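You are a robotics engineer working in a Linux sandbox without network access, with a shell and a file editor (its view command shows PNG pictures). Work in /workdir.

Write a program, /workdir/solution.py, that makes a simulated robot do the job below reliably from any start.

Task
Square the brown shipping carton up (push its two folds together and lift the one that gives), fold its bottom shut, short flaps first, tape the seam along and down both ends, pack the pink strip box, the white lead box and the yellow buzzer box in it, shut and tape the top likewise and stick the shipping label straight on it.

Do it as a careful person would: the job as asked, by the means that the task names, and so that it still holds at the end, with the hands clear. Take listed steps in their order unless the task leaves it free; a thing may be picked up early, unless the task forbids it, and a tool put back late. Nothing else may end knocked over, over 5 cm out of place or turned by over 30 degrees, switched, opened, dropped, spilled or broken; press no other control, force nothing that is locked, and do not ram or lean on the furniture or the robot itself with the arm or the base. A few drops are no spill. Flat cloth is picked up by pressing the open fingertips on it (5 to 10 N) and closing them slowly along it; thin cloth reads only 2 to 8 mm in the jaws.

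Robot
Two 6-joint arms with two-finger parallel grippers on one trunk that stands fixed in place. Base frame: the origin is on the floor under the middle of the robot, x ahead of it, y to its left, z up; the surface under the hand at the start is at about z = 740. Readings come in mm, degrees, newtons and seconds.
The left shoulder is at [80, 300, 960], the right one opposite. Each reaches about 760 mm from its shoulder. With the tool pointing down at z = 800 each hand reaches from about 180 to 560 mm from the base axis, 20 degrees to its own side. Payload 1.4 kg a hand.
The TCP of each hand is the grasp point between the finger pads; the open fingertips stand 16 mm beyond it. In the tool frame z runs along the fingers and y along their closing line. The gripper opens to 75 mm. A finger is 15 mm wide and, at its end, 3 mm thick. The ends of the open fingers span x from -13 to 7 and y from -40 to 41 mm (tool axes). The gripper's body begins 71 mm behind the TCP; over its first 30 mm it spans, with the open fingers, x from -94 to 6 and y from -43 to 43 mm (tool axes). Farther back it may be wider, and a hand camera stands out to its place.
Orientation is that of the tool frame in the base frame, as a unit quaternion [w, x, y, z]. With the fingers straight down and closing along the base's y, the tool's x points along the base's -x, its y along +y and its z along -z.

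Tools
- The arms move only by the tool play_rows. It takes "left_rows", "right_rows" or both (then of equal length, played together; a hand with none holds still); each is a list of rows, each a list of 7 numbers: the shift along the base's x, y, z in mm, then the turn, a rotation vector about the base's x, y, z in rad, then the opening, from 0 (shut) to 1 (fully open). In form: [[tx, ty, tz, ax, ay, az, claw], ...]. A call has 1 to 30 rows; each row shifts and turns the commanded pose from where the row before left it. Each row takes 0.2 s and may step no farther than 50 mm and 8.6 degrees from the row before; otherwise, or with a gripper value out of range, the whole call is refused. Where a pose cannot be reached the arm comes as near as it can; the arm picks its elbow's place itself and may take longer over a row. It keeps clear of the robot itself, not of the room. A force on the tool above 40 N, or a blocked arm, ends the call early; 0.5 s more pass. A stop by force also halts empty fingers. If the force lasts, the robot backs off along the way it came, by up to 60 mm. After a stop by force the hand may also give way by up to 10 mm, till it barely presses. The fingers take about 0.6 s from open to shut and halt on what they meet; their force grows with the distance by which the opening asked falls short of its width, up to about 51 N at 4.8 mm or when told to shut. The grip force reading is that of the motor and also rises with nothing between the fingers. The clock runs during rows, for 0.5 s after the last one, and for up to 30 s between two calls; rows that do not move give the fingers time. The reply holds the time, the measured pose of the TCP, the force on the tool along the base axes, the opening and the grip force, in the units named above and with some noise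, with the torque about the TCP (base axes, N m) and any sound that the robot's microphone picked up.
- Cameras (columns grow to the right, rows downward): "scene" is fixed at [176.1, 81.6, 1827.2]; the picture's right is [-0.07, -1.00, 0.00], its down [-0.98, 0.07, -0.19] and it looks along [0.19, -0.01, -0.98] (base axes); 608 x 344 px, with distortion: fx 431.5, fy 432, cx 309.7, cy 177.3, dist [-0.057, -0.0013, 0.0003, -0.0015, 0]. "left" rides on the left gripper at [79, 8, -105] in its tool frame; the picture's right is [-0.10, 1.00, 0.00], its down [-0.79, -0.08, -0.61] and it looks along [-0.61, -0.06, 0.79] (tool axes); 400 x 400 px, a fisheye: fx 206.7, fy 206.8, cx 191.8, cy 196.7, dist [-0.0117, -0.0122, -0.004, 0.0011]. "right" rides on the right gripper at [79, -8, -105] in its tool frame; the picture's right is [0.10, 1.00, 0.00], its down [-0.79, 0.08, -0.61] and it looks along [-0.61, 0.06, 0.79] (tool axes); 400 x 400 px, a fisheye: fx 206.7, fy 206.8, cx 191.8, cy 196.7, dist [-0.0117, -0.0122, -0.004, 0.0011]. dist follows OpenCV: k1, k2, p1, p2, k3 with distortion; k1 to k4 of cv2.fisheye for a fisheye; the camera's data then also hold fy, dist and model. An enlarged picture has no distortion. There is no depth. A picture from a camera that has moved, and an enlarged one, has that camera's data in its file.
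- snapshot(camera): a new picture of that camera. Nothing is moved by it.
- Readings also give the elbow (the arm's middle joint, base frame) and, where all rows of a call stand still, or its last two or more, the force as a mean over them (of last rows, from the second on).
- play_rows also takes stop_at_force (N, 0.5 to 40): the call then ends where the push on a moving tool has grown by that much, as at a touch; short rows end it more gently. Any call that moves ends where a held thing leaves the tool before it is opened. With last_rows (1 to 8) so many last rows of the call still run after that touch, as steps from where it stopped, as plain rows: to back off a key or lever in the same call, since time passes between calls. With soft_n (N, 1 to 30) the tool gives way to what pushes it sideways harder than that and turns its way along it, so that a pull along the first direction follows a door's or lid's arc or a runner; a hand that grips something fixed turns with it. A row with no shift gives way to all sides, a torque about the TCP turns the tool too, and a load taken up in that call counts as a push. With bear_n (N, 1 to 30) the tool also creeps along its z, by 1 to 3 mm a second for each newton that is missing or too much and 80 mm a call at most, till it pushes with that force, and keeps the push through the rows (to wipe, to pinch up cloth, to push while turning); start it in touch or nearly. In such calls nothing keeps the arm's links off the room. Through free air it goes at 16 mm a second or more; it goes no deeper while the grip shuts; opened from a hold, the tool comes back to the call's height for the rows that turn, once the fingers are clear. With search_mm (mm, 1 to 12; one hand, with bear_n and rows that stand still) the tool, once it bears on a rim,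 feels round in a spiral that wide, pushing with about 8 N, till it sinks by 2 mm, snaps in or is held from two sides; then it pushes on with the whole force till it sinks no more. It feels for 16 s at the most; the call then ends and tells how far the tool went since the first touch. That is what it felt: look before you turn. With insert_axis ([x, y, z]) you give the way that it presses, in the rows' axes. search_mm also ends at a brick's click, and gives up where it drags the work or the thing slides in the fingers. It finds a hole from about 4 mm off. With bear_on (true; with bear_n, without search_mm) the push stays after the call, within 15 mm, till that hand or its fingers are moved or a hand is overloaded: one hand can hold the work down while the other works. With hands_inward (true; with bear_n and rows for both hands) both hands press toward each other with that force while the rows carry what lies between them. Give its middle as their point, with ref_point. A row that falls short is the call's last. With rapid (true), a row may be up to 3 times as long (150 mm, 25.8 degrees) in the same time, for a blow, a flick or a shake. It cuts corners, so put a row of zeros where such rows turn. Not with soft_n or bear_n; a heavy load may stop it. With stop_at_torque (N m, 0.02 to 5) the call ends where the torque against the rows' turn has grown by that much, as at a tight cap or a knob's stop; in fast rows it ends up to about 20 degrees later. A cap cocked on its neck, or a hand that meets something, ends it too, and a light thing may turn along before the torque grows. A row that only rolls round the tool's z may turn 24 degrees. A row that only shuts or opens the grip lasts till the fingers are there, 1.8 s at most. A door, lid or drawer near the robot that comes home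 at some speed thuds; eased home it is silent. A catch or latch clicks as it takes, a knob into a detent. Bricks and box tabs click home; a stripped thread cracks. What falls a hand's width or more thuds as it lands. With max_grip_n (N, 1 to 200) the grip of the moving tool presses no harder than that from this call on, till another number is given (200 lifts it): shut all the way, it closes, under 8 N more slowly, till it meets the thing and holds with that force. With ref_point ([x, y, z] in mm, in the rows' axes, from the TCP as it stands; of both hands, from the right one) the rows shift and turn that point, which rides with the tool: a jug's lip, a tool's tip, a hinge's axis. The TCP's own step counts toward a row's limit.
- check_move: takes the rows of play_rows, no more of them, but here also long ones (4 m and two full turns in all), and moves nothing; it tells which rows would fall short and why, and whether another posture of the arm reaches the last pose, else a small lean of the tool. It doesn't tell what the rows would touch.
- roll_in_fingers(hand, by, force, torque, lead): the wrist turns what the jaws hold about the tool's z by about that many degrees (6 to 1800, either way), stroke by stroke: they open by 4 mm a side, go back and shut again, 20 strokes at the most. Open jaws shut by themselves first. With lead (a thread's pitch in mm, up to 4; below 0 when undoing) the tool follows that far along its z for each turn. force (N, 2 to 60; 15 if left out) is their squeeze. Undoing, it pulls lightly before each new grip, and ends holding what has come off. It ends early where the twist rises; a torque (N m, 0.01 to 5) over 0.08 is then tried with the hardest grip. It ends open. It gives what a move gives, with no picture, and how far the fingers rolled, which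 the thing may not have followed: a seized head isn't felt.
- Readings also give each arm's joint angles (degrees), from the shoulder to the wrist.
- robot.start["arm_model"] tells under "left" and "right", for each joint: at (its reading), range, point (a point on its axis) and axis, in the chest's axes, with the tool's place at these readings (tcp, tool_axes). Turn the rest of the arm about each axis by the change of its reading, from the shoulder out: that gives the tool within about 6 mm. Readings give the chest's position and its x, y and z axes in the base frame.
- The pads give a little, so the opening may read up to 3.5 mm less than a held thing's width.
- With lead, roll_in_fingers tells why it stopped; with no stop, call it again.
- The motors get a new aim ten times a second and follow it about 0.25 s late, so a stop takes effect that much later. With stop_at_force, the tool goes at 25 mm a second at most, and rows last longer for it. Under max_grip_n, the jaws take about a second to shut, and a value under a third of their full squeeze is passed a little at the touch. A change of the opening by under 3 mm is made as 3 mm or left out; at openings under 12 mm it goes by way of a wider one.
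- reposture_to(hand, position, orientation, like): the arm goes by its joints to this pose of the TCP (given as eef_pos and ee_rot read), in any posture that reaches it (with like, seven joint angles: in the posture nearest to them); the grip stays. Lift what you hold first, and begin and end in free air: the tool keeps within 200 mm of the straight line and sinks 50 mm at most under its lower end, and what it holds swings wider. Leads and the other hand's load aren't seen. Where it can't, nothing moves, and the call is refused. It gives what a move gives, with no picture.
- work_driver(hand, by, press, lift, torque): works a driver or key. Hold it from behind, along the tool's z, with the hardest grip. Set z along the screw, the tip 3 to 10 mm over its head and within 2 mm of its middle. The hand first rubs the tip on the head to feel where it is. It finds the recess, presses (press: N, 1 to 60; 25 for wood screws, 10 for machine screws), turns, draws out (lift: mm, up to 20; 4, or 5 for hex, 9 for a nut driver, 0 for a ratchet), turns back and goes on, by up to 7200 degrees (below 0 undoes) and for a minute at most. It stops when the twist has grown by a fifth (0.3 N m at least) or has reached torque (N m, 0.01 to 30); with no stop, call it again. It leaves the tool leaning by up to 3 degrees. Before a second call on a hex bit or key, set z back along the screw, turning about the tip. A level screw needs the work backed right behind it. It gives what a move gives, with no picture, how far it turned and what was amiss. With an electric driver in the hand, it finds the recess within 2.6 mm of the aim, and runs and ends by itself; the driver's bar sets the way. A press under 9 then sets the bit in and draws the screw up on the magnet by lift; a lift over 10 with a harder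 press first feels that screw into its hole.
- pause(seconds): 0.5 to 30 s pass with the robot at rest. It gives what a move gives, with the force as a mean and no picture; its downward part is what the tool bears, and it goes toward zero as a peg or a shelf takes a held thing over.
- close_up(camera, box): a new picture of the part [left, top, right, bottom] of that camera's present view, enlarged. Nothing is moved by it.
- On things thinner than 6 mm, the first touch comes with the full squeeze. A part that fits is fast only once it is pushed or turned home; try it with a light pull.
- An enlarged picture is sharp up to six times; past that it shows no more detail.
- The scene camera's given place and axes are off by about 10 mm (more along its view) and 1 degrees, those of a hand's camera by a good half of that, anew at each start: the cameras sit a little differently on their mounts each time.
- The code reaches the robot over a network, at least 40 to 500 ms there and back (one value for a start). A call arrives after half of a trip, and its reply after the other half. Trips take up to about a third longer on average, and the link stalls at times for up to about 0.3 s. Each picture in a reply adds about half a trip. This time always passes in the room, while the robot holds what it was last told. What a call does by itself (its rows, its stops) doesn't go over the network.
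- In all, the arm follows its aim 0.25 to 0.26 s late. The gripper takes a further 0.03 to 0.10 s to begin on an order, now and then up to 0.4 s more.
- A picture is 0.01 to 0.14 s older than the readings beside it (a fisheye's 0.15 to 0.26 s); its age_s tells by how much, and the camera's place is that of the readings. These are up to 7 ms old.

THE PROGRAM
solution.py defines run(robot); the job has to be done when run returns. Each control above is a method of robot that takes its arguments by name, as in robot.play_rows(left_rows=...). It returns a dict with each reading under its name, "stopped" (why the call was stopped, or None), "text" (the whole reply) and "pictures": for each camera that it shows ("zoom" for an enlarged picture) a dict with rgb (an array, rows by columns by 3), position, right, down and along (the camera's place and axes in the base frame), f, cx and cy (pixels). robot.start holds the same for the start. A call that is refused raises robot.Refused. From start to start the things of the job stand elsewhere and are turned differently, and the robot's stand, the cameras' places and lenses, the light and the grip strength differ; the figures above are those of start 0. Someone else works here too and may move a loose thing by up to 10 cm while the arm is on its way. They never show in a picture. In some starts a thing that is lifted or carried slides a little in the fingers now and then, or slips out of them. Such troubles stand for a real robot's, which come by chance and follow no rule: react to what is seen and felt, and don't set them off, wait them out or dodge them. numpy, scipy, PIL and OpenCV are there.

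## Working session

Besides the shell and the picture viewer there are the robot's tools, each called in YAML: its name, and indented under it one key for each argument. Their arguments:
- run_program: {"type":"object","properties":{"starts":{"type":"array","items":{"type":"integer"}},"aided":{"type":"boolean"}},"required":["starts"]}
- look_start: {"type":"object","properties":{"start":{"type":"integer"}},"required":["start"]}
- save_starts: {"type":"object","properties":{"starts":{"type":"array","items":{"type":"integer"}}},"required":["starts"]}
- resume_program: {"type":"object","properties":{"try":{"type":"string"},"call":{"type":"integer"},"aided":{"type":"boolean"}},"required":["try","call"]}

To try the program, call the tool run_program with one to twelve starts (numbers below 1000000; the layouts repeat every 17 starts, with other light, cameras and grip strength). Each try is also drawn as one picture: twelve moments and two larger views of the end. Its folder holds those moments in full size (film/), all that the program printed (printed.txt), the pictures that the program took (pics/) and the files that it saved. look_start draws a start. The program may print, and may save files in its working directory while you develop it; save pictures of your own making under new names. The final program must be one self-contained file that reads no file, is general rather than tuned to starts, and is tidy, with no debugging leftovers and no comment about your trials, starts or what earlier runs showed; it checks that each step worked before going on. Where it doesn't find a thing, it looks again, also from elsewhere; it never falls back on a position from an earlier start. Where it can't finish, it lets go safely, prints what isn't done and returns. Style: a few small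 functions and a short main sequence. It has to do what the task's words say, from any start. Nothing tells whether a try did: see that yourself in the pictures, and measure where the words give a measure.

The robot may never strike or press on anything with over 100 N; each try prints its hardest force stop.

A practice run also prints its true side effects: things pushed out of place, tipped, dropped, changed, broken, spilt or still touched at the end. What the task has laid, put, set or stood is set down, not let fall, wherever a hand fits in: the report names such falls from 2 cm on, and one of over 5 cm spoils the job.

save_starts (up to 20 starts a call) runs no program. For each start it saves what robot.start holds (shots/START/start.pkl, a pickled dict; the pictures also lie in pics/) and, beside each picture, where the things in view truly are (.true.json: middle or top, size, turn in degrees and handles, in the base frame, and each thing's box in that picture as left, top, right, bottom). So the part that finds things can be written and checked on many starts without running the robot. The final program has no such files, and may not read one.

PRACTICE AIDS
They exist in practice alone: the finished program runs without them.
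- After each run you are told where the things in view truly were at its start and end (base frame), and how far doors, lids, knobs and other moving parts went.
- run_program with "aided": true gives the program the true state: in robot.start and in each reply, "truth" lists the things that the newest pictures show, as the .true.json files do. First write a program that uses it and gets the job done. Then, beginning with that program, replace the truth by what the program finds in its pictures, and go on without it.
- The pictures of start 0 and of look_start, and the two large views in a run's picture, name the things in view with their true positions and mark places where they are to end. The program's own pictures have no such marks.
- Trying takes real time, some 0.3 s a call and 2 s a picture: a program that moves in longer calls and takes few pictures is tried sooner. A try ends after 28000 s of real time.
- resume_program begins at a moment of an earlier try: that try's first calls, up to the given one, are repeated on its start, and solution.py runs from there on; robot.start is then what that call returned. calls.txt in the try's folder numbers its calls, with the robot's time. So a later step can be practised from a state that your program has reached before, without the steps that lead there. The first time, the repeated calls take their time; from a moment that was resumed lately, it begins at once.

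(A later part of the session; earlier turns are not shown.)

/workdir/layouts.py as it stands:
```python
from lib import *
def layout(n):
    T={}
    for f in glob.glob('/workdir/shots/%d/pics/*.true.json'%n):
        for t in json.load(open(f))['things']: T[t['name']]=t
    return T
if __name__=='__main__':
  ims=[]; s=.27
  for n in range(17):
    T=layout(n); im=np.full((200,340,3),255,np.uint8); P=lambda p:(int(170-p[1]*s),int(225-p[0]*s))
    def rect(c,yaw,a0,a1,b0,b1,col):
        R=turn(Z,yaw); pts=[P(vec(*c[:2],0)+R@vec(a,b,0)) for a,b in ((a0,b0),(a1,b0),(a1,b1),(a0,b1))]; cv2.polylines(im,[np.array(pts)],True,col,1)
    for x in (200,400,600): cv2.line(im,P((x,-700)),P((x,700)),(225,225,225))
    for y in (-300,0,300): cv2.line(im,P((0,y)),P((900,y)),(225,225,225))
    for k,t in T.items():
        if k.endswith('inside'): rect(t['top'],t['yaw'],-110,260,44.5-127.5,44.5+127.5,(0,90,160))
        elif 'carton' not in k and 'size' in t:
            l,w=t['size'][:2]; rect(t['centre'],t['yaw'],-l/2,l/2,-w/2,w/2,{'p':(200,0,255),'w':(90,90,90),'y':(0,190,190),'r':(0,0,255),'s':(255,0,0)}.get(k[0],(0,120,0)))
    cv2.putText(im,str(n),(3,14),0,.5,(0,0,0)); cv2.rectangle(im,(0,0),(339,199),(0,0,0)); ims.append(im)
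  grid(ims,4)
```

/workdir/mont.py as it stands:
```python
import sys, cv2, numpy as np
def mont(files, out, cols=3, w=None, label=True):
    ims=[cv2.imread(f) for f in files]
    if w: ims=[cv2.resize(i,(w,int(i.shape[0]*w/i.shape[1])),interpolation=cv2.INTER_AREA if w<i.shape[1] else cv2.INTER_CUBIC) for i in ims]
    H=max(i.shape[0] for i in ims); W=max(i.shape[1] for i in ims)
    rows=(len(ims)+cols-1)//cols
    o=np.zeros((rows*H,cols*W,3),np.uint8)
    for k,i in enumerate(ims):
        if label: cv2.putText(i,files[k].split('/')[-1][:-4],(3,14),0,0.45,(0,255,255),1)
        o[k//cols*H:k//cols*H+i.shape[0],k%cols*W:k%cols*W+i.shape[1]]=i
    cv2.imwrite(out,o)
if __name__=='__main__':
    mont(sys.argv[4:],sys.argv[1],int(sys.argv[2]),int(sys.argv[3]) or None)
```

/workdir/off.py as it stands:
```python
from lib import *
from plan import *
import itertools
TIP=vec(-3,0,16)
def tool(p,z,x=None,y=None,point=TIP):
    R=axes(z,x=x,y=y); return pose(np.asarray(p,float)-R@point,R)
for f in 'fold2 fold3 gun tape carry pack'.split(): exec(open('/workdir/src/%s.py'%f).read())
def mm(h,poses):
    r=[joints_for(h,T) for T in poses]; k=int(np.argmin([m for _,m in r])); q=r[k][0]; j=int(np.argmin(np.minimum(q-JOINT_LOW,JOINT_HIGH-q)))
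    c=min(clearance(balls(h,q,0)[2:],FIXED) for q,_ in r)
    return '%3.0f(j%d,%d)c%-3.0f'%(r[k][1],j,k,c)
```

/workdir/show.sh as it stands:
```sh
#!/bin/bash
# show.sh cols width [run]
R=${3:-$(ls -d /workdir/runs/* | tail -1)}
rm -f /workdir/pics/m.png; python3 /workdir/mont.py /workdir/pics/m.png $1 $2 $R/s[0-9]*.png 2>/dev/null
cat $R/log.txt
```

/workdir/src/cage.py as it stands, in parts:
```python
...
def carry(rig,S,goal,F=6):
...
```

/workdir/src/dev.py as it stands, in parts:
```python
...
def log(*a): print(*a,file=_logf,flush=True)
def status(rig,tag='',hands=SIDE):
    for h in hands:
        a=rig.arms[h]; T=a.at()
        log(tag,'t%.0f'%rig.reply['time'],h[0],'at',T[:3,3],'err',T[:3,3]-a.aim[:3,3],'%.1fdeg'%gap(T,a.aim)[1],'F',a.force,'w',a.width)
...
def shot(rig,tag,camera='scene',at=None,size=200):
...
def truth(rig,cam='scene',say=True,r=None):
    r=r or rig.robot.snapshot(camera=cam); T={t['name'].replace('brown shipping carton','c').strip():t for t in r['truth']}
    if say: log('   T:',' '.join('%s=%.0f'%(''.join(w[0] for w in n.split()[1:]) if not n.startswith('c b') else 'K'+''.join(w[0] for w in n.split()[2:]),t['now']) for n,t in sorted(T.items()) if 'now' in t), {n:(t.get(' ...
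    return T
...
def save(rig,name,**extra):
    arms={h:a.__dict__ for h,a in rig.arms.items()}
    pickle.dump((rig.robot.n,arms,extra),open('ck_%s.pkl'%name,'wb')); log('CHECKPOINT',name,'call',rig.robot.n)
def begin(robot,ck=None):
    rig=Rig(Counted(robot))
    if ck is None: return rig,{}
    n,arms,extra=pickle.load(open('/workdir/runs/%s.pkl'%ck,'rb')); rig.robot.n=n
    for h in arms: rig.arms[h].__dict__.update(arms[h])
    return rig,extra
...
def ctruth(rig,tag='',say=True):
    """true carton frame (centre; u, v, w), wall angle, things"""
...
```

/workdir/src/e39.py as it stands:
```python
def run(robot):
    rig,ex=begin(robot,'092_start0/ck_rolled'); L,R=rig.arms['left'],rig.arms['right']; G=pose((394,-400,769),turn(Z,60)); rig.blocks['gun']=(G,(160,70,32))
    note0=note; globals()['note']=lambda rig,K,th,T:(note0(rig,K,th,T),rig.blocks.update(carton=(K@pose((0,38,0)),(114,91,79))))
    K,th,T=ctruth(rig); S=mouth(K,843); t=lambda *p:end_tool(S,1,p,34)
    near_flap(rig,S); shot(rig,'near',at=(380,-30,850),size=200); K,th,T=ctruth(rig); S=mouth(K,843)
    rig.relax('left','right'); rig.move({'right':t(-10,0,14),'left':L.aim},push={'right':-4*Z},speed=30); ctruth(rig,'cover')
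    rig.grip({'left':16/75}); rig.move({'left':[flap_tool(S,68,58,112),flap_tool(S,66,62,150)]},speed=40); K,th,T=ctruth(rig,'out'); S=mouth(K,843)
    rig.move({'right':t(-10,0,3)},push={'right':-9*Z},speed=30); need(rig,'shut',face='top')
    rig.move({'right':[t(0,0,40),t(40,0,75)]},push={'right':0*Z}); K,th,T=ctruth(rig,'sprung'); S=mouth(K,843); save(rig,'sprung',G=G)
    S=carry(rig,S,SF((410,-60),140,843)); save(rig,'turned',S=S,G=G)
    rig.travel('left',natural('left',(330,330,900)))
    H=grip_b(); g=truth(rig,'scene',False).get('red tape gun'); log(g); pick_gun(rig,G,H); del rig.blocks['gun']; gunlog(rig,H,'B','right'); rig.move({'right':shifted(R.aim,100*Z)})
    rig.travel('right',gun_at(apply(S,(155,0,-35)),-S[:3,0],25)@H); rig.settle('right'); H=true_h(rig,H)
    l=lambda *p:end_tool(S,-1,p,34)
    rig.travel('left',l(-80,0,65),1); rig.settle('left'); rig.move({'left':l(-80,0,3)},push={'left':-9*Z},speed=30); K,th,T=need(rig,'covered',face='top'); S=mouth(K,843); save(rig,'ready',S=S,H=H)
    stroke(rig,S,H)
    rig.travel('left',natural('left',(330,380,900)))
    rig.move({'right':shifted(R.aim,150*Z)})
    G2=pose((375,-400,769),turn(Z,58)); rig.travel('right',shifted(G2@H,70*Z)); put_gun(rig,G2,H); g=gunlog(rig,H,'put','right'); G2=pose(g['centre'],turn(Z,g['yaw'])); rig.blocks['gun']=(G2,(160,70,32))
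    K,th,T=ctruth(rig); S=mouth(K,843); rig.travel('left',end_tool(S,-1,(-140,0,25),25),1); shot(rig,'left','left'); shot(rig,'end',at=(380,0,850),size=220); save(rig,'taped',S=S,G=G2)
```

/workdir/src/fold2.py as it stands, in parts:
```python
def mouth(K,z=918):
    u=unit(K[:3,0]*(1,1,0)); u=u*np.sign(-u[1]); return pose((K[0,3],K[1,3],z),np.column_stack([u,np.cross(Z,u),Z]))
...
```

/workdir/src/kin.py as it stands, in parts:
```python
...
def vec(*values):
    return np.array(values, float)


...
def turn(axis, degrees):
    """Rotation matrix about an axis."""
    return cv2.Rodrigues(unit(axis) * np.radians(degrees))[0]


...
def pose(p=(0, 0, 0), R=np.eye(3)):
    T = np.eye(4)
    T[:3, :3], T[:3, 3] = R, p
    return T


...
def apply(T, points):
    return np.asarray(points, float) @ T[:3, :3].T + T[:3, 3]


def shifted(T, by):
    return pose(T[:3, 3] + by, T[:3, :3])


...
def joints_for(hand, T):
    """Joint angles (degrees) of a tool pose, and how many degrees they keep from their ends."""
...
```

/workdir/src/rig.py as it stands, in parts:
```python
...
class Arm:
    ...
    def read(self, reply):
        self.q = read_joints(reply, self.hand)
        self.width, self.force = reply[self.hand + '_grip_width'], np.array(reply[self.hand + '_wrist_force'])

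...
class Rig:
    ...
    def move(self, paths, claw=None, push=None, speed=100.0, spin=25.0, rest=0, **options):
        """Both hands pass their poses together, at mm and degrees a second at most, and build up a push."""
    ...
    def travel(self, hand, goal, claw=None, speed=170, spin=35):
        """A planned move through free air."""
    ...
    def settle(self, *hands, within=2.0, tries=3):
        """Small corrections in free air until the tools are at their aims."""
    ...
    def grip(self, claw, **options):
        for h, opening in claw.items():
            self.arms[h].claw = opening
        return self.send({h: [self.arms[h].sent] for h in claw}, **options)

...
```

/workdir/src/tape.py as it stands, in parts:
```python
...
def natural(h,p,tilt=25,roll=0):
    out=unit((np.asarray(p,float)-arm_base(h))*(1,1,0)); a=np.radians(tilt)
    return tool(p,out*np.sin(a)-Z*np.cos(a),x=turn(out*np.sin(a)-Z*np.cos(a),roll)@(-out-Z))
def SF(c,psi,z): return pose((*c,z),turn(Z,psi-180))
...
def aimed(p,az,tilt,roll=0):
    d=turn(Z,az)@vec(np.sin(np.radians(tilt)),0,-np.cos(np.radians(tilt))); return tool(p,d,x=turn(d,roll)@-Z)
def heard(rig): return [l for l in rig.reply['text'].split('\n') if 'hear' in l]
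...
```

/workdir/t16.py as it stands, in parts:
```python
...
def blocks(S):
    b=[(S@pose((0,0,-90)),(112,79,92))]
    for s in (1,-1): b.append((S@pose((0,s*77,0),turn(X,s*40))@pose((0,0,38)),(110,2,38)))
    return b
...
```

```bash
cd /workdir; ./show.sh 3 450 | cut -c1-190
```

```text
    th=87 bB=90 bT=-1 fB=90 fT=68 lT=89 rB=90 rT=87 | c [398.8 -32.  792.5] yaw -87.1 uz 0.00 v [-0.  0.  1.] 
   a-3 got -9 th=87 bB=90 fT=69 lT=89 rB=90 rT=87 | c [398.7 -31.9 792.6] yaw -87.0 uz -0.00 v [-0. -0.  1.] 
[-5.2 -2.1 -0.6] [ 0.  -0.  -0.1  0.4  0.1 -0. ]
   a5 got -7 th=87 bB=90 bT=2 fT=69 lT=89 rB=90 rT=87 | c [398.6 -31.9 792.5] yaw -86.9 uz 0.00 v [-0.  0.  1.] 
[-6.4 -1.6 -1.7] [-0.  -0.  -0.3 -0.4 -0.1 -0.2]
   a13 got -5 th=87 bB=90 bT=4 fT=69 lT=89 rB=90 rT=87 | c [398.5 -31.4 792.5] yaw -86.8 uz 0.00 v [-0.  0.  1.] 
[-5.7 -1.7 -2.1] [-0.2 -0.  -0.3 -2.4 -0.8 -0.2]
   a21 got -3 th=87 bB=90 bT=7 fT=69 lT=89 rB=90 rT=88 | c [398.5 -31.4 792.5] yaw -86.7 uz 0.00 v [0. 0. 1.] 
[-8.9 -3.1  0.8] [-0.3 -0.  -0.4 -4.7 -2.  -0.7]
   a28 got 1 th=87 bB=90 bT=10 fT=70 lT=89 rB=90 rT=88 | c [399.2 -30.7 792.5] yaw -86.5 uz 0.00 v [0. 0. 1.] 
[-9.9 -4.6  2.1] [-0.5  0.1 -0.4 -7.4 -2.9 -1.3]
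   a34 got 3 th=87 bB=90 bT=13 fT=70 lT=89 rB=90 rT=88 | c [399.2 -30.6 792.5] yaw -86.4 uz 0.00 v [0. 0. 1.] 
[-11.4  -4.8   4.6] [ -1.    0.6  -0.6 -10.1  -3.8  -2.2]
   a38 got 14 th=87 bT=27 fT=70 lT=89 rB=90 rT=88 | c [400.1 -29.7 792.5] yaw -86.5 uz 0.00 v [0. 0. 1.] 
[-11.2  -5.7   4.8] [ -1.1   0.7  -0.6 -12.1  -4.6  -2.6]
   a40 got 30 th=87 bT=41 fT=70 lT=89 rB=90 rT=88 | c [401.6 -28.4 792.7] yaw -86.1 uz -0.00 v [ 0. -0.  1.] 
[-10.5  -4.7   3.2] [ -1.1   0.7  -0.7 -12.3  -5.   -2.6]
   a48 got 32 th=87 bT=40 fT=70 lT=89 rB=90 rT=88 | c [402.1 -27.4 792.4] yaw -86.0 uz -0.00 v [ 0. -0.  1.] 
[-8.9 -4.6  2.5] [-0.6  0.5 -0.4 -4.7 -2.3 -1. ]
   a58 got 39 th=87 bT=47 fT=70 lT=89 rB=90 rT=89 | c [401.9 -27.4 792.4] yaw -86.0 uz -0.00 v [ 0. -0.  1.] 
[-8.9 -3.6  5.3] [-0.7  0.9 -0.4 -6.4 -3.2 -1.6]
   a66 got 56 th=87 bT=64 fT=70 lT=89 rB=90 rT=89 | c [402.  -27.4 792.3] yaw -86.0 uz 0.00 v [-0. -0.  1.] 
[-9.7 -3.   3.8] [-0.7  0.9 -0.4 -7.5 -4.1 -2. ]
    th=87 bT=64 fT=70 lT=89 rB=90 rT=89 | c [401.9 -27.5 792.3] yaw -86.0 uz 0.00 v [0. 0. 1.] 
   cover th=87 bT=69 fT=70 lT=89 rB=90 rT=89 | c [401.8 -27.5 792.3] yaw -86.0 uz 0.00 v [-0.  0.  1.] 
   out th=87 bT=70 fT=69 lT=89 rB=90 rT=89 | c [402.5 -27.5 792.3] yaw -85.6 uz 0.00 v [0. 0. 1.] 
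   shut th=87 bT=80 fT=78 lT=89 rB=90 rT=90 | c [402.5 -27.5 792.3] yaw -85.6 uz 0.00 v [0. 0. 1.] 
```

View /workdir/pics/m.png

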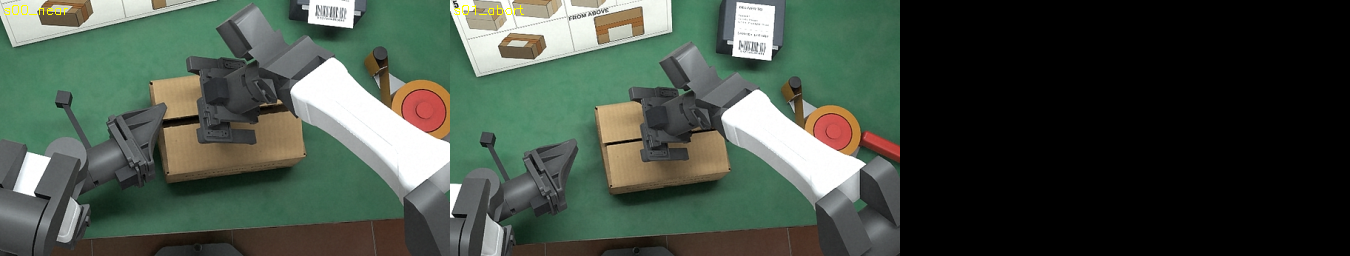

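```bash
cd /workdir; python3 - <<'E'
s=open('src/e39.py').read()
s=s.replace("rig.move({'right':t(-10,0,3)},push={'right':-9*Z},speed=30); need","rig.move({'right':t(-10,0,3)},{'right':40/75},push={'right':-14*Z},speed=30); status(rig,'shut',['right']); need")
s=s.replace("rig.move({'left':l(-80,0,3)},push={'left':-9*Z},speed=30)","rig.move({'left':l(-80,0,20)},push={'left':-6*Z},speed=40); rig.move({'left':l(-80,0,3)},{'left':40/75},push={'left':-14*Z},speed=30)")
open('src/e39.py','w').write(s)
E
./b.sh src/fold2.py src/fold3.py src/gun.py src/tape.py src/carry.py src/cage.py src/e39.py
```

```text
(no output)
```

resume_program:
  try: "092_start0"
  call: 496
  aided: true

```text
start 0: the program ran to its end; ended at 771 s after 131 calls; force stops 0; side effects: none; picture: runs/094_start0/film.png
truly, at the start (base frame, mm): pink strip box middle [420.0, 270.0, 758.0], turned 171.0 degrees; brown shipping carton inside top [348.0, 84.0, 818.0], turned -87.0 degrees; white lead box middle [317.0, 406.0, 759.0], turned -175.0 degrees; yellow buzzer box middle [477.0, 471.0, 757.0], turned 65.0 degrees; shipping label middle [613.0, -229.0, 815.0], turned -101.0 degrees; brown shipping carton back bottom flap middle [311.0, -68.0, 751.0], turned to 0.0 degrees (shut 90.0, open 0.0); brown shipping carton front bottom flap middle [303.0, 81.0, 742.0], turned to 0.0 degrees (shut 90.0, open 0.0); brown shipping carton left bottom flap middle [306.0, 117.0, 748.0], turned to 0.0 degrees (shut 90.0, open 0.0); brown shipping carton back wall middle [400.0, -64.0, 751.0], turned to 178.0 degrees (shut 90.0, open 0.0); brown shipping carton left wall middle [390.0, 121.0, 748.0], turned to 2.0 degrees (shut 90.0, open 0.0); brown shipping carton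 back top flap middle [489.0, -59.0, 751.0], turned to 0.0 degrees (shut 90.0, open 0.0); brown shipping carton front top flap middle [481.0, 91.0, 742.0], turned to 0.0 degrees (shut 90.0, open 0.0); brown shipping carton left top flap middle [475.0, 126.0, 748.0], turned to 0.0 degrees (shut 90.0, open 0.0)
truly, at the end (base frame, mm): brown shipping carton middle [450.0, 9.0, 792.0], turned -34.0 degrees; shipping label middle [613.0, -229.0, 815.0], turned -101.0 degrees; red tape gun middle [393.0, -397.0, 769.0], turned 59.0 degrees; brown shipping carton left top flap middle [350.0, -14.0, 839.0], turned to 90.0 degrees (shut 90.0, open 0.0); brown shipping carton left wall middle [317.0, 6.0, 792.0], turned to 87.4 degrees (shut 90.0, open 0.0); brown shipping carton front top flap middle [429.0, -23.0, 843.0], turned to 90.3 degrees (shut 90.0, open 0.0); brown shipping carton back top flap middle [391.0, -90.0, 843.0], turned to 90.2 degrees (shut 90.0, open 0.0); brown shipping carton back wall middle [369.0, -122.0, 792.0], turned to 92.6 degrees (shut 90.0, open 0.0); brown shipping carton right top flap middle [470.0, -99.0, 839.0], turned to 90.0 degrees (shut 90.0, open 0.0); brown shipping carton right wall middle [502.0, -119.0, 792.0], turned to 87.4 degrees (shut 90.0, open 0.0); label feeder middle [638.0, -234.0, 777.0], turned -101.0 degrees; leaflet middle [710.0, 144.0, 873.0], turned -80.0 degrees
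truly, parts that move: brown shipping carton back bottom flap turns from 90 (shut) to 0 (open) degrees: 0 at the start, 0 to 90 on the way, 90 at the end; brown shipping carton front bottom flap turns from 90 (shut) to 0 (open) degrees: 0 at the start, 0 to 90 on the way, 90 at the end; brown shipping carton left bottom flap turns from 90 (shut) to 0 (open) degrees: 0 at the start, 0 to 89.7 on the way, 89.7 at the end; brown shipping carton back wall turns from 90 (shut) to 0 (open) degrees: 178 at the start, 92.5 to 178 on the way, 92.6 at the end; brown shipping carton left wall turns from 90 (shut) to 0 (open) degrees: 2 at the start, 2 to 87.5 on the way, 87.4 at the end; brown shipping carton back top flap turns from 90 (shut) to 0 (open) degrees: 0 at the start, -1.3 to 90.3 on the way, 90.2 at the end; brown shipping carton front top flap turns from 90 (shut) to 0 (open) degrees: 0 at the start, 0 to 90.3 on the way, 90.3 at the end; brown shipping carton left top flap turns from 90 (shut) to 0 (open) degrees: 0 at the start, 0 to 90 on the way, 90 at the end
```

```bash
cd /workdir; ./show.sh 3 450 | tail -n +24 | cut -c1-190
```

```text
    th=87 bB=90 bT=60 fB=90 fT=70 lB=90 lT=89 rT=89 | c [402.5 -26.5 792.3] yaw -85.9 uz -0.00 v [ 0. -0.  1.] 
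   cover th=87 bB=90 bT=66 fB=90 fT=70 lB=90 lT=89 rT=89 | c [402.5 -26.5 792.3] yaw -85.9 uz -0.00 v [ 0. -0.  1.] 
   out th=87 bB=90 bT=67 fB=90 fT=70 lB=90 lT=89 rT=89 | c [403.1 -26.5 792.3] yaw -85.4 uz -0.00 v [ 0. -0.  1.] 
shut t636 r at [395.  -15.2 864.2] err [-8.2 12.7  6.6] 4.4deg F [-1.8  0.4 18.5] w 39.6
   shut th=87 bB=90 bT=90 fB=90 fT=90 lB=90 lT=90 rT=90 | c [404.1 -26.5 792.3] yaw -85.4 uz -0.00 v [ 0. -0.  1.] 
   sprung th=87 bT=46 fB=90 fT=46 lB=90 lT=89 rB=90 rT=89 | c [404.3 -27.  792.3] yaw -85.2 uz -0.00 v [ 0. -0.  1.] 
CHECKPOINT sprung call 535
   caged th=87 bB=90 bT=46 fT=46 lB=90 lT=89 rB=90 rT=89 | c [412.7 -25.5 792.3] yaw -81.5 uz -0.00 v [ 0. -0.  1.] 
caged t649 l at [463.7  96.3 822.7] err [ 3.   5.3 -2.9] 0.9deg F [ 7.2  7.3 -0.9] w 56.2
caged t649 r at [ 346.5 -144.4  825.8] err [ 3.9 -0.8  0.2] 0.6deg F [ -6.8 -10.1   4.4] w 53.6
LOOSE stopped in row 1 (right hand): the held thing left the tool; the commanded pose is now the measured one
   slid th=88 bB=90 bT=46 fT=46 lB=90 lT=89 rB=90 rT=89 | c [408.5 -55.5 792.4] yaw -34.1 uz -0.00 v [0. 0. 1.] 
slid t653 l at [372.1  59.6 827.2] err [-0.9 -7.   1.7] 2.5deg F [ 3.2  3.9 -1.8] w 56.0
slid t653 r at [ 435.4 -177.2  826.6] err [-8.1  9.6  1.2] 2.9deg F [-3.3 -3.   0.4] w 54.8
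   free th=88 bT=46 fB=90 fT=46 lB=90 lT=89 rB=90 rT=89 | c [408.5 -55.5 792.4] yaw -34.1 uz 0.00 v [0. 0. 1.] 
plan [410. -60. 843.] -40.0
CHECKPOINT turned call 548
{'name': 'red tape gun', 'centre': [394.0, -400.0, 769.0], 'size': [307.0, 125.0, 58.0], 'yaw': 60.0, 'tilt': 0, 'foot_top_z': [740.0, 798.0], 'handles': [[361.0, -490.0, 769.0]]}
B gun ([406.0, -405.0, 809.0], 61.0, 0) mine [ 396.2 -399.9  808.3] roller [ 510.2 -302.1  808.5] err [ 1.8  0.6 -0.5] F [ 0.8 -0.4 -7. ] [] []
true gun ([635.0, -201.0, 917.0], 146.0, 90) mine [ 618.7 -199.2  906.5] roller [ 528.  -139.6  802.6] err [-8.9  2.8 -5.4] F [-0.2 -0.4 -6.2] [] []
   covered th=87 bT=86 fB=90 fT=90 lT=90 rB=90 rT=90 | c [409.  -55.5 792.3] yaw -34.0 uz 0.00 v [-0.  0.  1.] 
CHECKPOINT ready call 571
up (126, -52) roller [124.8   8.7 -37.5] F [10.3  2.6 -2.4] trim [ 0.   0.   0.4  1.7 -2.  -1.6] ['heard: rip']
up (126, -34) roller [125.7   2.4 -39.5] F [ 5.6  1.2 -7.2] trim [-0.2  0.   0.3  1.9 -2.  -1.6] []
up (126, -16) roller [125.7   0.3 -27. ] F [ 4.9  0.8 -7.1] trim [-0.3 -0.2  0.3  1.9 -2.  -1.3] ['heard: rip']
    th=87 bT=86 fB=90 fT=90 lT=90 rB=90 rT=90 | c [409.  -55.5 792.3] yaw -34.0 uz 0.00 v [-0.  0.  1.] 
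corner (132, -4) roller [133.8  -3.  -14.2] F [-1.1  0.5 -5.4] trim [-0.3 -0.2  0.1  1.9 -1.6 -0.8] []
corner (132, 22) roller [138.3  -0.5  14.9] F [-0.   0.6 -7. ] trim [-0.3 -0.3  0.4  1.9 -1.  -0.3] []
corner (112, 26) roller [114.5  -2.2  20.3] F [ 5.7  3.  -3.8] trim [-0.3 -0.3  0.4  1.6 -0.6  0. ] []
corner (96, 24) roller [93.2 -1.2 23.5] F [ 5.9  2.7 -3. ] trim [-0.3 -0.3  0.4  1.6 -0.6 -0.2] []
corner (94, 20) roller [93.3 -0.8 23.6] F [ 5.4  2.9 -2.4] trim [-0.3 -0.3  0.5  1.5 -0.6 -0.6] []
top (92, 14) roller [91.6 -2.4 17. ] F [4.5 2.2 3.5] trim [-0.3 -0.2  0.1  1.8 -0.5 -0.8] ['heard: rip']
top (65, 14) roller [67.3 -2.1 17.9] F [4.1 2.3 2.9] trim [-0.2 -0.2  0.   1.8 -0.4 -0.8] ['heard: rip']
top (35, 14) roller [38.5 -1.7 18.7] F [4.2 2.7 2.1] trim [-0.1 -0.2  0.   1.8 -0.4 -0.7] ['heard: rip']
top (5, 14) roller [10.4  1.  19.2] F [3.8 1.6 3. ] trim [-0.1 -0.2  0.   1.9 -0.4 -0.7] ['heard: rip']
    th=88 bT=90 fB=90 fT=90 lT=90 rB=90 rT=90 | c [409.3 -55.5 792.3] yaw -34.0 uz 0.00 v [-0. -0.  1.] 
CHECKPOINT half call 589
   left off th=88 bT=90 fB=90 fT=90 lT=90 rB=90 rT=90 | c [409.3 -55.6 792.3] yaw -34.1 uz 0.00 v [-0. -0.  1.] 
end (-25, 14) roller [-16.7   4.2  21.7] F [3.3 2.5 2.7] trim [-0.1 -0.2 -0.3  3.2 -0.1 -0.4] ['heard: rip']
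end (-60, 14) roller [-51.7   1.8  23.8] F [1.5 3.1 3.7] trim [-0.1 -0.2 -0.8  4.2 -0.1  0.3] ['heard: rip, rip']
end (-92, 14) roller [-84.5   0.6  24.7] F [ 1.  -0.4  3.6] trim [-0.1 -0.5 -0.9  4.7  0.3  1.1] ['heard: rip, rip']
    th=87 bT=90 fB=90 fT=90 lT=90 rB=90 rT=90 | c [409.3 -55.6 792.3] yaw -34.1 uz 0.00 v [-0. -0.  1.] 
hold t727 l at [466.4 -21.7 858.4] err [-3.5  0.5  7.5] 1.3deg F [-1.8  3.7 17.4] w 0.0
CHECKPOINT hold call 597
edge (-104, 14) roller [-96.2  -0.1  23.8] F [1.2 0.5 4.8] trim [ 0.1 -0.5 -1.   5.   0.3  1.7] []
corner (-120, 22) roller [-127.9   -7.    15.9] F [ 1.7 -3.1 -5.1] trim [ 0.1 -0.2 -0.2  1.9 -0.3  0.4] ['heard: rip']
corner (-138, 16) roller [-141.7    2.6   17.1] F [ 2.  -1.  -2.2] trim [ 0.1 -0.2  0.4  1.1 -0.6  0.4] []
corner (-138, -16) roller [-135.8   -5.7  -18.7] F [ 0.2  1.1 -1.4] trim [ 0.1  0.1  0.1  0.4 -0.6  0.4] []
corner (-134, -22) roller [-133.5   -3.2  -20.2] F [-1.2  0.  -1.6] trim [ 0.1  0.3  0.1  0.  -0.3  0.4] []
    th=87 bT=90 fB=90 fT=90 lT=90 rB=90 rT=90 | c [409.3 -55.6 792.3] yaw -34.1 uz 0.00 v [-0. -0.  1.] 
down (-126, -22) roller [-133.7    2.6  -23.8] F [-10.2   1.8  -5. ] trim [ 0.5  0.7 -0.5  0.6 -1.   0.4] ['heard: rip']
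down (-126, -40) roller [-134.3    4.   -43.2] F [-5.3 -1.1 -1.5] trim [ 1.1  0.7 -0.8  1.3 -1.9  0.4] ['heard: rip, snap, rip']
down (-126, -56) roller [-135.4    4.2  -60.3] F [-3.7 -1.  -0.5] trim [ 1.6  0.6 -1.1  2.2 -2.8  0.5] ['heard: rip']
    th=88 bT=90 fB=90 fT=90 lT=90 rB=90 rT=90 | c [409.5 -56.5 792.3] yaw -34.1 uz 0.00 v [-0. -0.  1.] 
tilt (-132, -58) roller [-133.3   11.3  -39.7] F [-4.7  0.8 -3.7] trim [ 0.6  0.7 -0.6  3.3 -0.5  1.7] ['heard: snap']
pull (-160, -72) roller [-161.9   12.   -59. ] F [ 0.4 -1.2 -2. ] trim [0.  0.1 0.3 1.2 0.2 0.2] []
    th=87 bT=90 fB=90 fT=90 lT=90 rT=90 | c [409.5 -56.5 792.3] yaw -34.1 uz 0.00 v [-0. -0.  1.] 
put gun ([393.0, -397.0, 769.0], 59.0, 0) mine [ 370.7 -400.7  839.6] roller [ 487.9 -306.9  835.6] err [-4.5 -0.8 -4.3] F [ 0.3  0.4 -1.8] [] []
    th=87 bT=90 fB=90 fT=90 lT=90 rT=90 | c [409.5 -56.5 792.3] yaw -34.1 uz 0.00 v [-0. -0.  1.] 
CHECKPOINT taped call 627
```

View /workdir/pics/m.png

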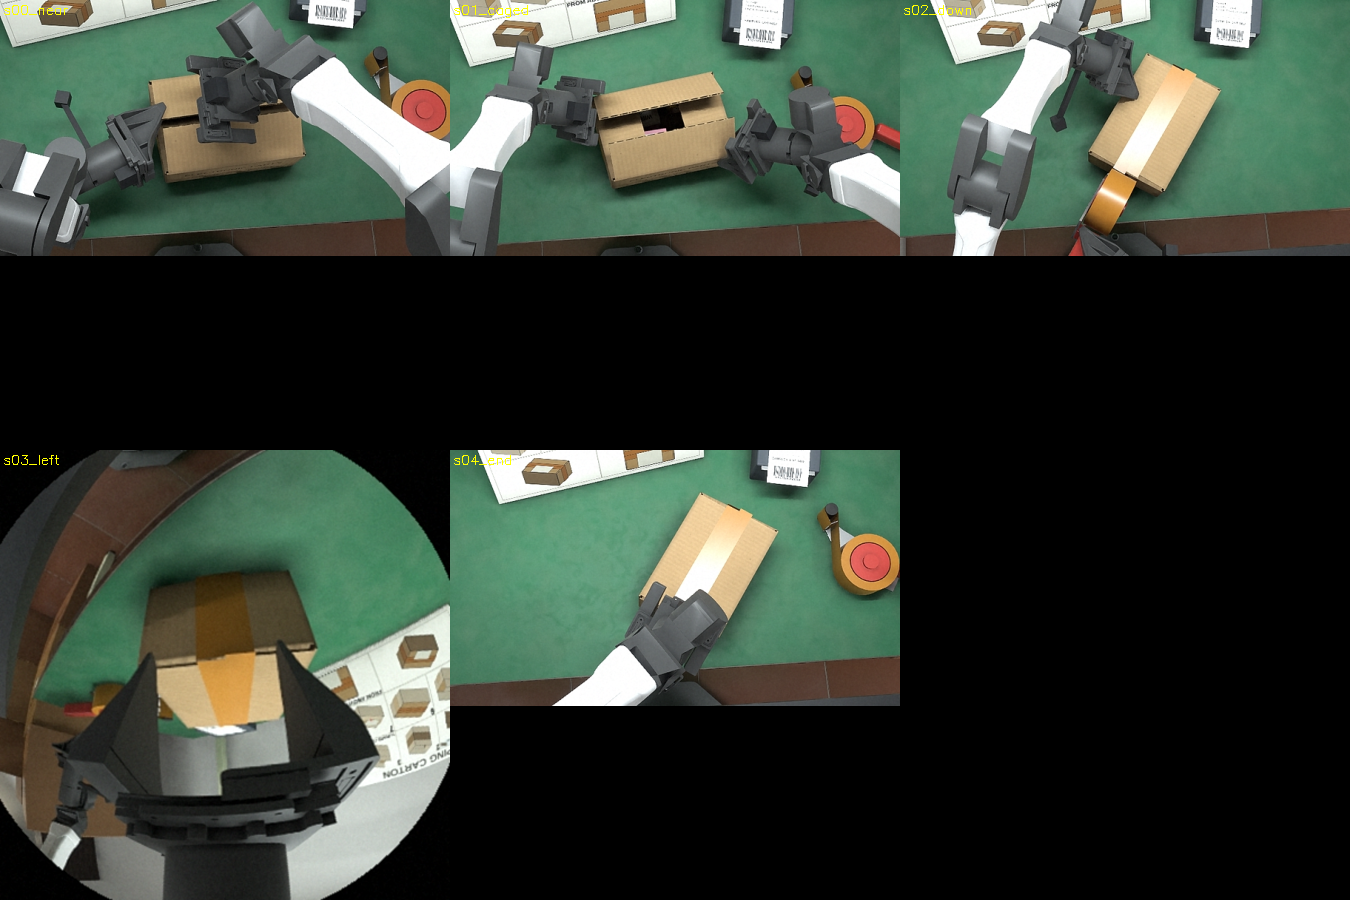

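```bash
cd /workdir; cat > t18.py <<'E'
from off import *
from layouts import layout
def label_tool(F,pitch,az,flip,deep=14):
    d=turn(Z,az)@vec(np.cos(np.radians(pitch)),0,-np.sin(np.radians(pitch)))
    return F@tool((-57+deep,0,0),d,y=flip*Z)
for n in range(17):
    T=layout(n); t=T['shipping label']; F=pose(t['centre'],turn(Z,t['yaw']+90)); s=''
    for pitch in (0,15,30,45):
        best=max((min(joints_for('right',G)[1] for G in (label_tool(F,pitch,az,f),label_tool(F,pitch,az,f,-25)))-abs(az)*.3,az,f) for az in range(-60,61,15) for f in (1,-1))
        s+=' | p%d m%3.0f az%3d f%2d'%(pitch,best[0]+abs(best[1])*.3,*best[1:])
    print(n,t['centre'][:2],t['yaw']+90,s)
E
python3 t18.py
cat > src/e40.py <<'E'
def label_tool(F,pitch,az,flip,deep=14):
    d=turn(Z,az)@vec(np.cos(np.radians(pitch)),0,-np.sin(np.radians(pitch)))
    return F@tool((-57+deep,0,0),d,y=flip*Z)
def lab(rig,tag):
    T=truth(rig,'right',False); T.update(truth(rig,'scene',False)); t=T.get('shipping label'); log(tag,t and {k:v for k,v in t.items() if k not in('name','box')},heard(rig),[k for k in T if 'label' in k]); return t
E
python3 mont.py pics/m.png 2 500 runs/094_start0/s04_end.png start0/pics/000_right.png
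```

```text
0 [613.0, -229.0] -11.0  | p0 m  5 az-30 f-1 | p15 m 33 az-15 f-1 | p30 m 46 az  0 f-1 | p45 m 51 az  0 f-1
1 [536.0, -283.0] 5.0  | p0 m -8 az-60 f-1 | p15 m 24 az-45 f-1 | p30 m 36 az 30 f 1 | p45 m 50 az-45 f-1
2 [652.0, -299.0] -25.0  | p0 m  8 az-15 f-1 | p15 m 30 az  0 f-1 | p30 m 51 az  0 f-1 | p45 m 58 az  0 f-1
3 [712.0, -279.0] -5.0  | p0 m 14 az-30 f-1 | p15 m 33 az-15 f-1 | p30 m 47 az-15 f-1 | p45 m 52 az-15 f-1
4 [500.0, -328.0] -9.0  | p0 m-18 az-45 f-1 | p15 m 22 az-30 f-1 | p30 m 32 az-30 f-1 | p45 m 45 az-45 f-1
5 [565.0, -440.0] -5.0  | p0 m  2 az 45 f 1 | p15 m 26 az 30 f 1 | p30 m 43 az 15 f 1 | p45 m 52 az 15 f 1
6 [605.0, -350.0] 0.0  | p0 m  2 az 45 f 1 | p15 m 31 az 30 f 1 | p30 m 43 az 15 f 1 | p45 m 52 az 15 f 1
7 [524.0, -335.0] 5.0  | p0 m-10 az 45 f 1 | p15 m 24 az 30 f 1 | p30 m 36 az 30 f 1 | p45 m 49 az 30 f 1
8 [688.0, -386.0] 8.0  | p0 m 18 az 30 f 1 | p15 m 40 az 15 f 1 | p30 m 48 az 15 f 1 | p45 m 55 az 15 f 1
9 [544.0, -361.0] -6.0  | p0 m -2 az 60 f 1 | p15 m 23 az-45 f-1 | p30 m 37 az 30 f 1 | p45 m 46 az 30 f 1
10 [695.0, -282.0] -4.0  | p0 m 17 az-45 f-1 | p15 m 37 az-30 f-1 | p30 m 46 az-15 f-1 | p45 m 51 az-15 f-1
11 [505.0, -350.0] 0.0  | p0 m-16 az 45 f 1 | p15 m 25 az 30 f 1 | p30 m 34 az 30 f 1 | p45 m 42 az 30 f 1
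12 [605.0, -335.0] 7.0  | p0 m  7 az 45 f 1 | p15 m 27 az 30 f 1 | p30 m 48 az 15 f 1 | p45 m 58 az 15 f 1
13 [543.0, -408.0] 24.0  | p0 m  1 az 15 f 1 | p15 m 25 az  0 f 1 | p30 m 36 az  0 f 1 | p45 m 50 az  0 f 1
14 [594.0, -382.0] -25.0  | p0 m  0 az-30 f-1 | p15 m 28 az-15 f-1 | p30 m 41 az  0 f-1 | p45 m 55 az-15 f-1
15 [460.0, -293.0] 0.0  | p0 m -7 az-60 f 1 | p15 m 17 az 45 f 1 | p30 m 31 az 45 f 1 | p45 m 39 az-45 f-1
16 [455.0, -450.0] 0.0  | p0 m-17 az 30 f 1 | p15 m 21 az 15 f 1 | p30 m 33 az 15 f 1 | p45 m 40 az 15 f 1
```

```bash
cd /workdir; cat >> src/e40.py <<'E'
def run(robot):
    rig,ex=begin(robot,'094_start0/ck_taped'); L,R=rig.arms['left'],rig.arms['right']; rig.blocks['gun']=(ex['G'],(160,70,32))
    note0=note; globals()['note']=lambda rig,K,th,T:(note0(rig,K,th,T),rig.blocks.update(carton=(K,(114,79,54))))
    K,th,T=ctruth(rig); rig.move({'left':shifted(L.aim,40*Z)})
    S=carry(rig,mouth(K,843),SF((400,40),95,843)); save(rig,'clear',S=S,G=ex['G'])
    rig.travel('left',natural('left',(420,330,900)))
    t=lab(rig,'label'); F=pose(t['centre'],turn(Z,t['yaw']+90))
    rig.travel('right',label_tool(F,30,0,-1,-40),40/75); rig.settle('right'); shot(rig,'before','right'); shot(rig,'before',at=(600,-230,815),size=90)
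    rig.move({'right':label_tool(F,30,0,-1,14)},speed=40); rig.settle('right'); status(rig,'at',['right']); shot(rig,'at','right'); lab(rig,'at')
    rig.grip({'right':0}); status(rig,'shut',['right']); lab(rig,'shut'); shot(rig,'shut','right')
    rig.move({'right':shifted(R.aim,-25*F[:3,0]+8*Z)},speed=25); status(rig,'pull',['right']); lab(rig,'pull'); shot(rig,'pull','right')
    rig.move({'right':shifted(R.aim,-40*F[:3,0]+70*Z)},speed=40); status(rig,'up',['right']); lab(rig,'up'); shot(rig,'up','right'); shot(rig,'up',at=(560,-230,860),size=120); save(rig,'label',S=S,G=ex['G'],F=F)
E
./b.sh src/fold2.py src/fold3.py src/gun.py src/tape.py src/carry.py src/cage.py src/e40.py
```

```text
(no output)
```

resume_program:
  try: "094_start0"
  call: 627
  aided: true

```text
start 0: the program ran to its end; ended at 819 s after 48 calls; force stops 0; side effects: ship label is still touched; picture: runs/095_start0/film.png
truly, at the start (base frame, mm): pink strip box middle [420.0, 270.0, 758.0], turned 171.0 degrees; brown shipping carton inside top [348.0, 84.0, 818.0], turned -87.0 degrees; white lead box middle [317.0, 406.0, 759.0], turned -175.0 degrees; yellow buzzer box middle [477.0, 471.0, 757.0], turned 65.0 degrees; shipping label middle [613.0, -229.0, 815.0], turned -101.0 degrees; brown shipping carton back bottom flap middle [311.0, -68.0, 751.0], turned to 0.0 degrees (shut 90.0, open 0.0); brown shipping carton front bottom flap middle [303.0, 81.0, 742.0], turned to 0.0 degrees (shut 90.0, open 0.0); brown shipping carton left bottom flap middle [306.0, 117.0, 748.0], turned to 0.0 degrees (shut 90.0, open 0.0); brown shipping carton back wall middle [400.0, -64.0, 751.0], turned to 178.0 degrees (shut 90.0, open 0.0); brown shipping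 carton left wall middle [390.0, 121.0, 748.0], turned to 2.0 degrees (shut 90.0, open 0.0); brown shipping carton back top flap middle [489.0, -59.0, 751.0], turned to 0.0 degrees (shut 90.0, open 0.0); brown shipping carton front top flap middle [481.0, 91.0, 742.0], turned to 0.0 degrees (shut 90.0, open 0.0); brown shipping carton left top flap middle [475.0, 126.0, 748.0], turned to 0.0 degrees (shut 90.0, open 0.0)
truly, at the end (base frame, mm): brown shipping carton middle [471.0, 52.0, 792.0], turned -77.0 degrees; brown shipping carton inside top [396.0, 35.0, 748.0], turned -77.0 degrees; shipping label middle [531.0, -220.0, 857.0], turned -100.0 degrees; brown shipping carton right wall middle [422.0, -77.0, 792.0], turned to 87.5 degrees (shut 90.0, open 0.0); label feeder middle [638.0, -234.0, 777.0], turned -101.0 degrees; brown shipping carton right top flap middle [412.0, -40.0, 839.0], turned to 90.0 degrees (shut 90.0, open 0.0); red tape gun middle [393.0, -397.0, 769.0], turned 59.0 degrees; brown shipping carton left wall middle [372.0, 141.0, 792.0], turned to 87.5 degrees (shut 90.0, open 0.0); brown shipping carton left top flap middle [382.0, 104.0, 839.0], turned to 90.0 degrees (shut 90.0, open 0.0); brown shipping carton front top flap middle [434.0, 44.0, 843.0], turned to 90.3 degrees (shut 90.0, open 0.0); brown shipping carton back top flap middle [360.0, 20.0, 843.0], turned to 90.1 degrees (shut 90.0, open 0.0); brown shipping carton back wall middle [323.0, 11.0, 792.0], turned to 92.5 degrees (shut 90.0, open 0.0); brown shipping carton front bottom flap middle [434.0, 44.0, 742.0], turned to 90.0 degrees (shut 90.0, open 0.0); leaflet middle [710.0, 144.0, 873.0], turned -80.0 degrees
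truly, parts that move: brown shipping carton back bottom flap turns from 90 (shut) to 0 (open) degrees: 0 at the start, 0 to 90 on the way, 90 at the end; brown shipping carton front bottom flap turns from 90 (shut) to 0 (open) degrees: 0 at the start, 0 to 90 on the way, 90 at the end; brown shipping carton left bottom flap turns from 90 (shut) to 0 (open) degrees: 0 at the start, 0 to 89.7 on the way, 89.7 at the end; brown shipping carton back wall turns from 90 (shut) to 0 (open) degrees: 178 at the start, 92.5 to 178 on the way, 92.5 at the end; brown shipping carton left wall turns from 90 (shut) to 0 (open) degrees: 2 at the start, 2 to 87.5 on the way, 87.5 at the end; brown shipping carton back top flap turns from 90 (shut) to 0 (open) degrees: 0 at the start, -1.3 to 90.3 on the way, 90.1 at the end; brown shipping carton front top flap turns from 90 (shut) to 0 (open) degrees: 0 at the start, 0 to 90.3 on the way, 90.3 at the end; brown shipping carton left top flap turns from 90 (shut) to 0 (open) degrees: 0 at the start, 0 to 90 on the way, 90 at the end
```

```bash
cd /workdir; ./show.sh 4 400 | cut -c1-250
```

```text
    th=87 bB=90 bT=90 fB=90 fT=90 lB=90 lT=90 rT=90 | c [409.5 -56.5 792.3] yaw -34.1 uz -0.00 v [0. 0. 1.] 
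   caged th=88 bB=90 bT=90 fB=90 fT=90 lB=90 lT=90 rT=90 | c [409.  -56.  792.3] yaw -33.7 uz -0.00 v [ 0. -0.  1.] 
caged t787 l at [369.1  58.2 838.1] err [ 8.4 -7.7 12.6] 4.3deg F [-6.2  9.8  4.4] w 56.2
caged t787 r at [ 438.6 -175.5  819. ] err [-16.6   3.6  -6.5] 3.8deg F [ 4.9 -6.2 -1.9] w 56.2
   slid th=88 bB=90 bT=90 fB=90 fT=90 lB=90 lT=90 rT=90 | c [402.1  31.5 792.3] yaw -70.6 uz -0.00 v [ 0. -0.  1.] 
slid t791 l at [433.8 153.5 823.4] err [-22.3  -4.6  -2.2] 5.7deg F [-3.1  5.3  1.4] w 56.4
slid t791 r at [352.8 -90.2 824.4] err [ 14.3 -13.4  -1.2] 4.6deg F [ 3.  -7.7 -0.7] w 56.8
   free th=88 bB=90 bT=90 fB=90 fT=90 lB=90 lT=90 rT=90 | c [397.   31.7 792.3] yaw -77.1 uz 0.00 v [-0.  0.  1.] 
plan [400.  40. 843.] -85.0
CHECKPOINT clear call 644
label {'centre': [613.0, -229.0, 815.0], 'size': [76.0, 114.0, 0.0], 'yaw': -101.0, 'tilt': 0, 'foot_top_z': [814.0, 816.0]} [] ['shipping label', 'label feeder']
at t811 r at [ 555.  -220.3  820.3] err [-1.6  0.8 -2.7] 0.7deg F [-3.  -1.8  2.7] w 39.8
at {'centre': [613.0, -229.0, 815.0], 'size': [76.0, 114.0, 0.0], 'yaw': -101.0, 'tilt': 0, 'foot_top_z': [814.0, 816.0]} [] ['shipping label', 'label feeder']
shut t813 r at [ 557.7 -221.1  827. ] err [ 1.1 -0.   4. ] 1.2deg F [-3.  -2.5  2.6] w 0.2
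shut {'centre': [615.0, -229.0, 824.0], 'size': [76.0, 114.0, 0.0], 'yaw': -101.0, 'tilt': 0, 'foot_top_z': [815.0, 834.0]} [] ['shipping label', 'label feeder']
pull t815 r at [ 528.3 -217.3  822.5] err [-3.8 -0.9 -8.5] 1.1deg F [ 3.2  0.1 -4. ] w 0.2
pull {'centre': [584.0, -226.0, 823.0], 'size': [76.0, 114.0, 0.0], 'yaw': -100.0, 'tilt': 24, 'foot_top_z': [809.0, 837.0]} [] ['shipping label', 'label feeder']
up t818 r at [ 487.2 -210.6  892.1] err [-5.6 -1.9 -8.9] 1.7deg F [ 2.7  0.  -2.1] w 0.2
up {'centre': [531.0, -219.0, 857.0], 'size': [76.0, 114.0, 0.0], 'yaw': -100.0, 'tilt': 45, 'foot_top_z': [819.0, 896.0]} [] ['shipping label', 'label feeder']
CHECKPOINT label call 675
```

View /workdir/pics/m.png

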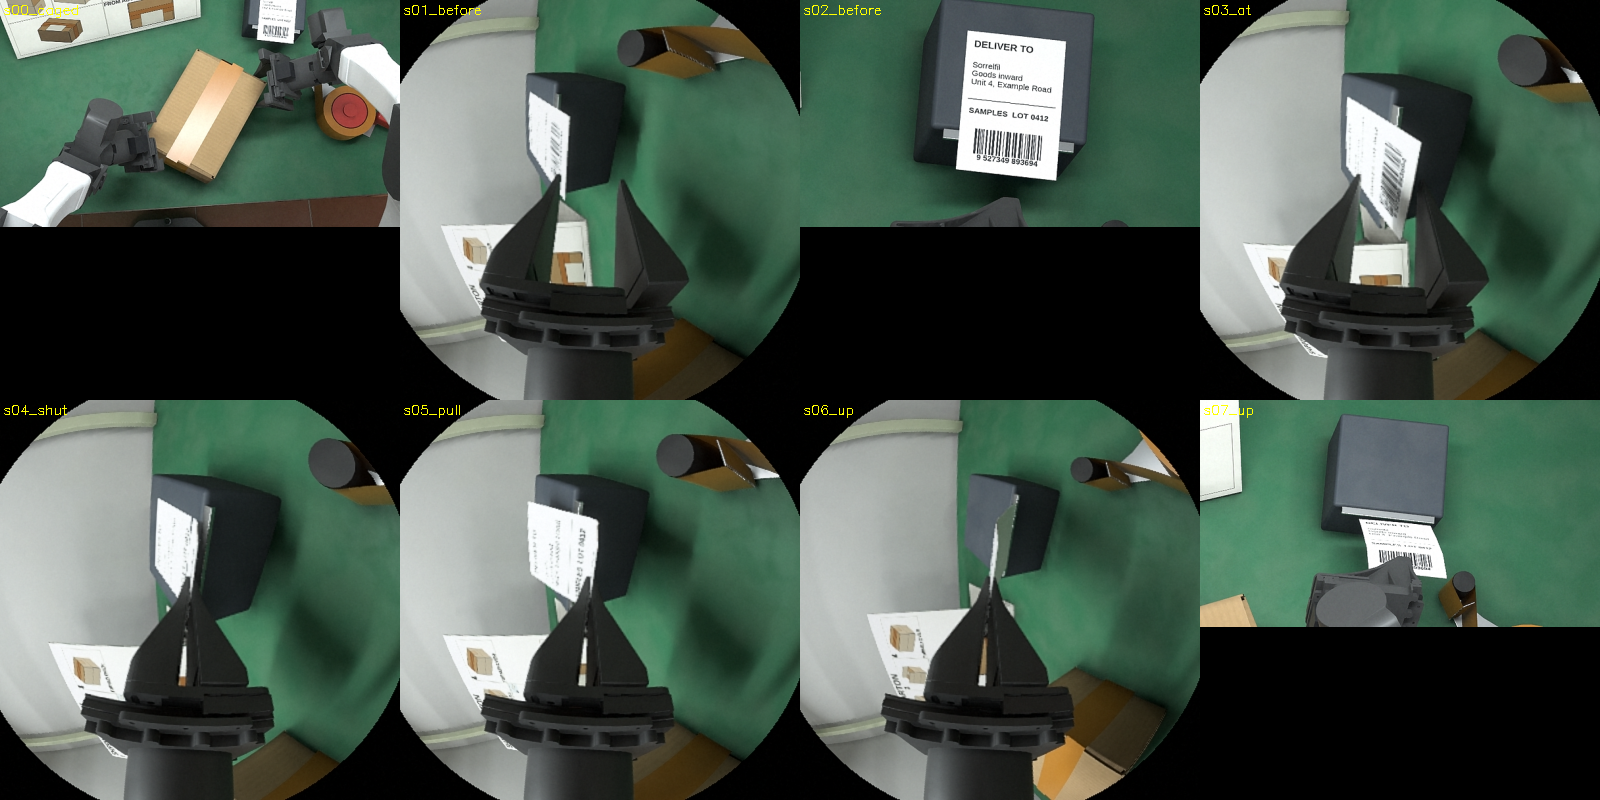

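```bash
cd /workdir; cat > t19.py <<'E'
from off import *
def lay(S,u,w,z,pitch,flip,end=1):
    a=np.radians(pitch); return S@tool((end*u,w,z),(-end*np.cos(a),0,-np.sin(a)),y=flip*Z)
for psi,c in ((75,(400,0)),(90,(400,-30)),(103,(397,32)),(116,(400,-40)),(142,(410,-60))):
    S=SF(c,psi,845); print(psi,[(end,w,f,mm('right',[lay(S,u,w,z,p,f,end) for u,z,p in ((10,90,30),(43,5,33),(80,20,33))])) for end in (1,-1) for w in (38,-38) for f in (-1,1) if joints_for('right',lay(S,43,w,5,33,f,end))[1]>-5])
    print('   left',[(t,mm('left',[aimed(apply(S,(u,-38,0)),-50,t) for u in (-50,50)])) for t in (0,15,30)])
E
python3 t19.py
```

```text
75 [(1, 38, 1, ' 38(j4,2)c107'), (1, -38, -1, ' -5(j5,2)c60 '), (1, -38, 1, ' 36(j2,2)c70 ')]
   left [(0, 'nan(j0,0)cinf'), (15, ' 43(j3,1)c120'), (30, ' 56(j2,0)c96 ')]
90 [(1, 38, 1, ' 31(j4,0)c107'), (1, -38, 1, ' 32(j4,2)c104')]
   left [(0, 'nan(j0,0)cinf'), (15, ' 36(j3,1)c120'), (30, ' 60(j2,0)c107')]
103 [(1, 38, 1, ' 29(j4,0)c107'), (1, -38, 1, ' 30(j4,0)c107')]
   left [(0, 'nan(j0,0)cinf'), (15, ' 42(j3,1)c120'), (30, ' 49(j2,0)c94 ')]
116 [(1, -38, 1, '  2(j3,2)c107')]
   left [(0, 'nan(j0,0)cinf'), (15, ' 28(j3,1)c115'), (30, ' 60(j3,1)c90 ')]
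142 [(-1, 38, -1, ' -2(j3,2)c84 '), (-1, -38, -1, ' 15(j3,2)c53 ')]
   left [(0, 'nan(j0,0)cinf'), (15, '-14(j2,1)c116'), (30, ' 50(j2,1)c93 ')]/workdir/src/kin.py:21: RuntimeWarning: invalid value encountered in divide
  return np.asarray(v, float) / np.linalg.norm(v)
```

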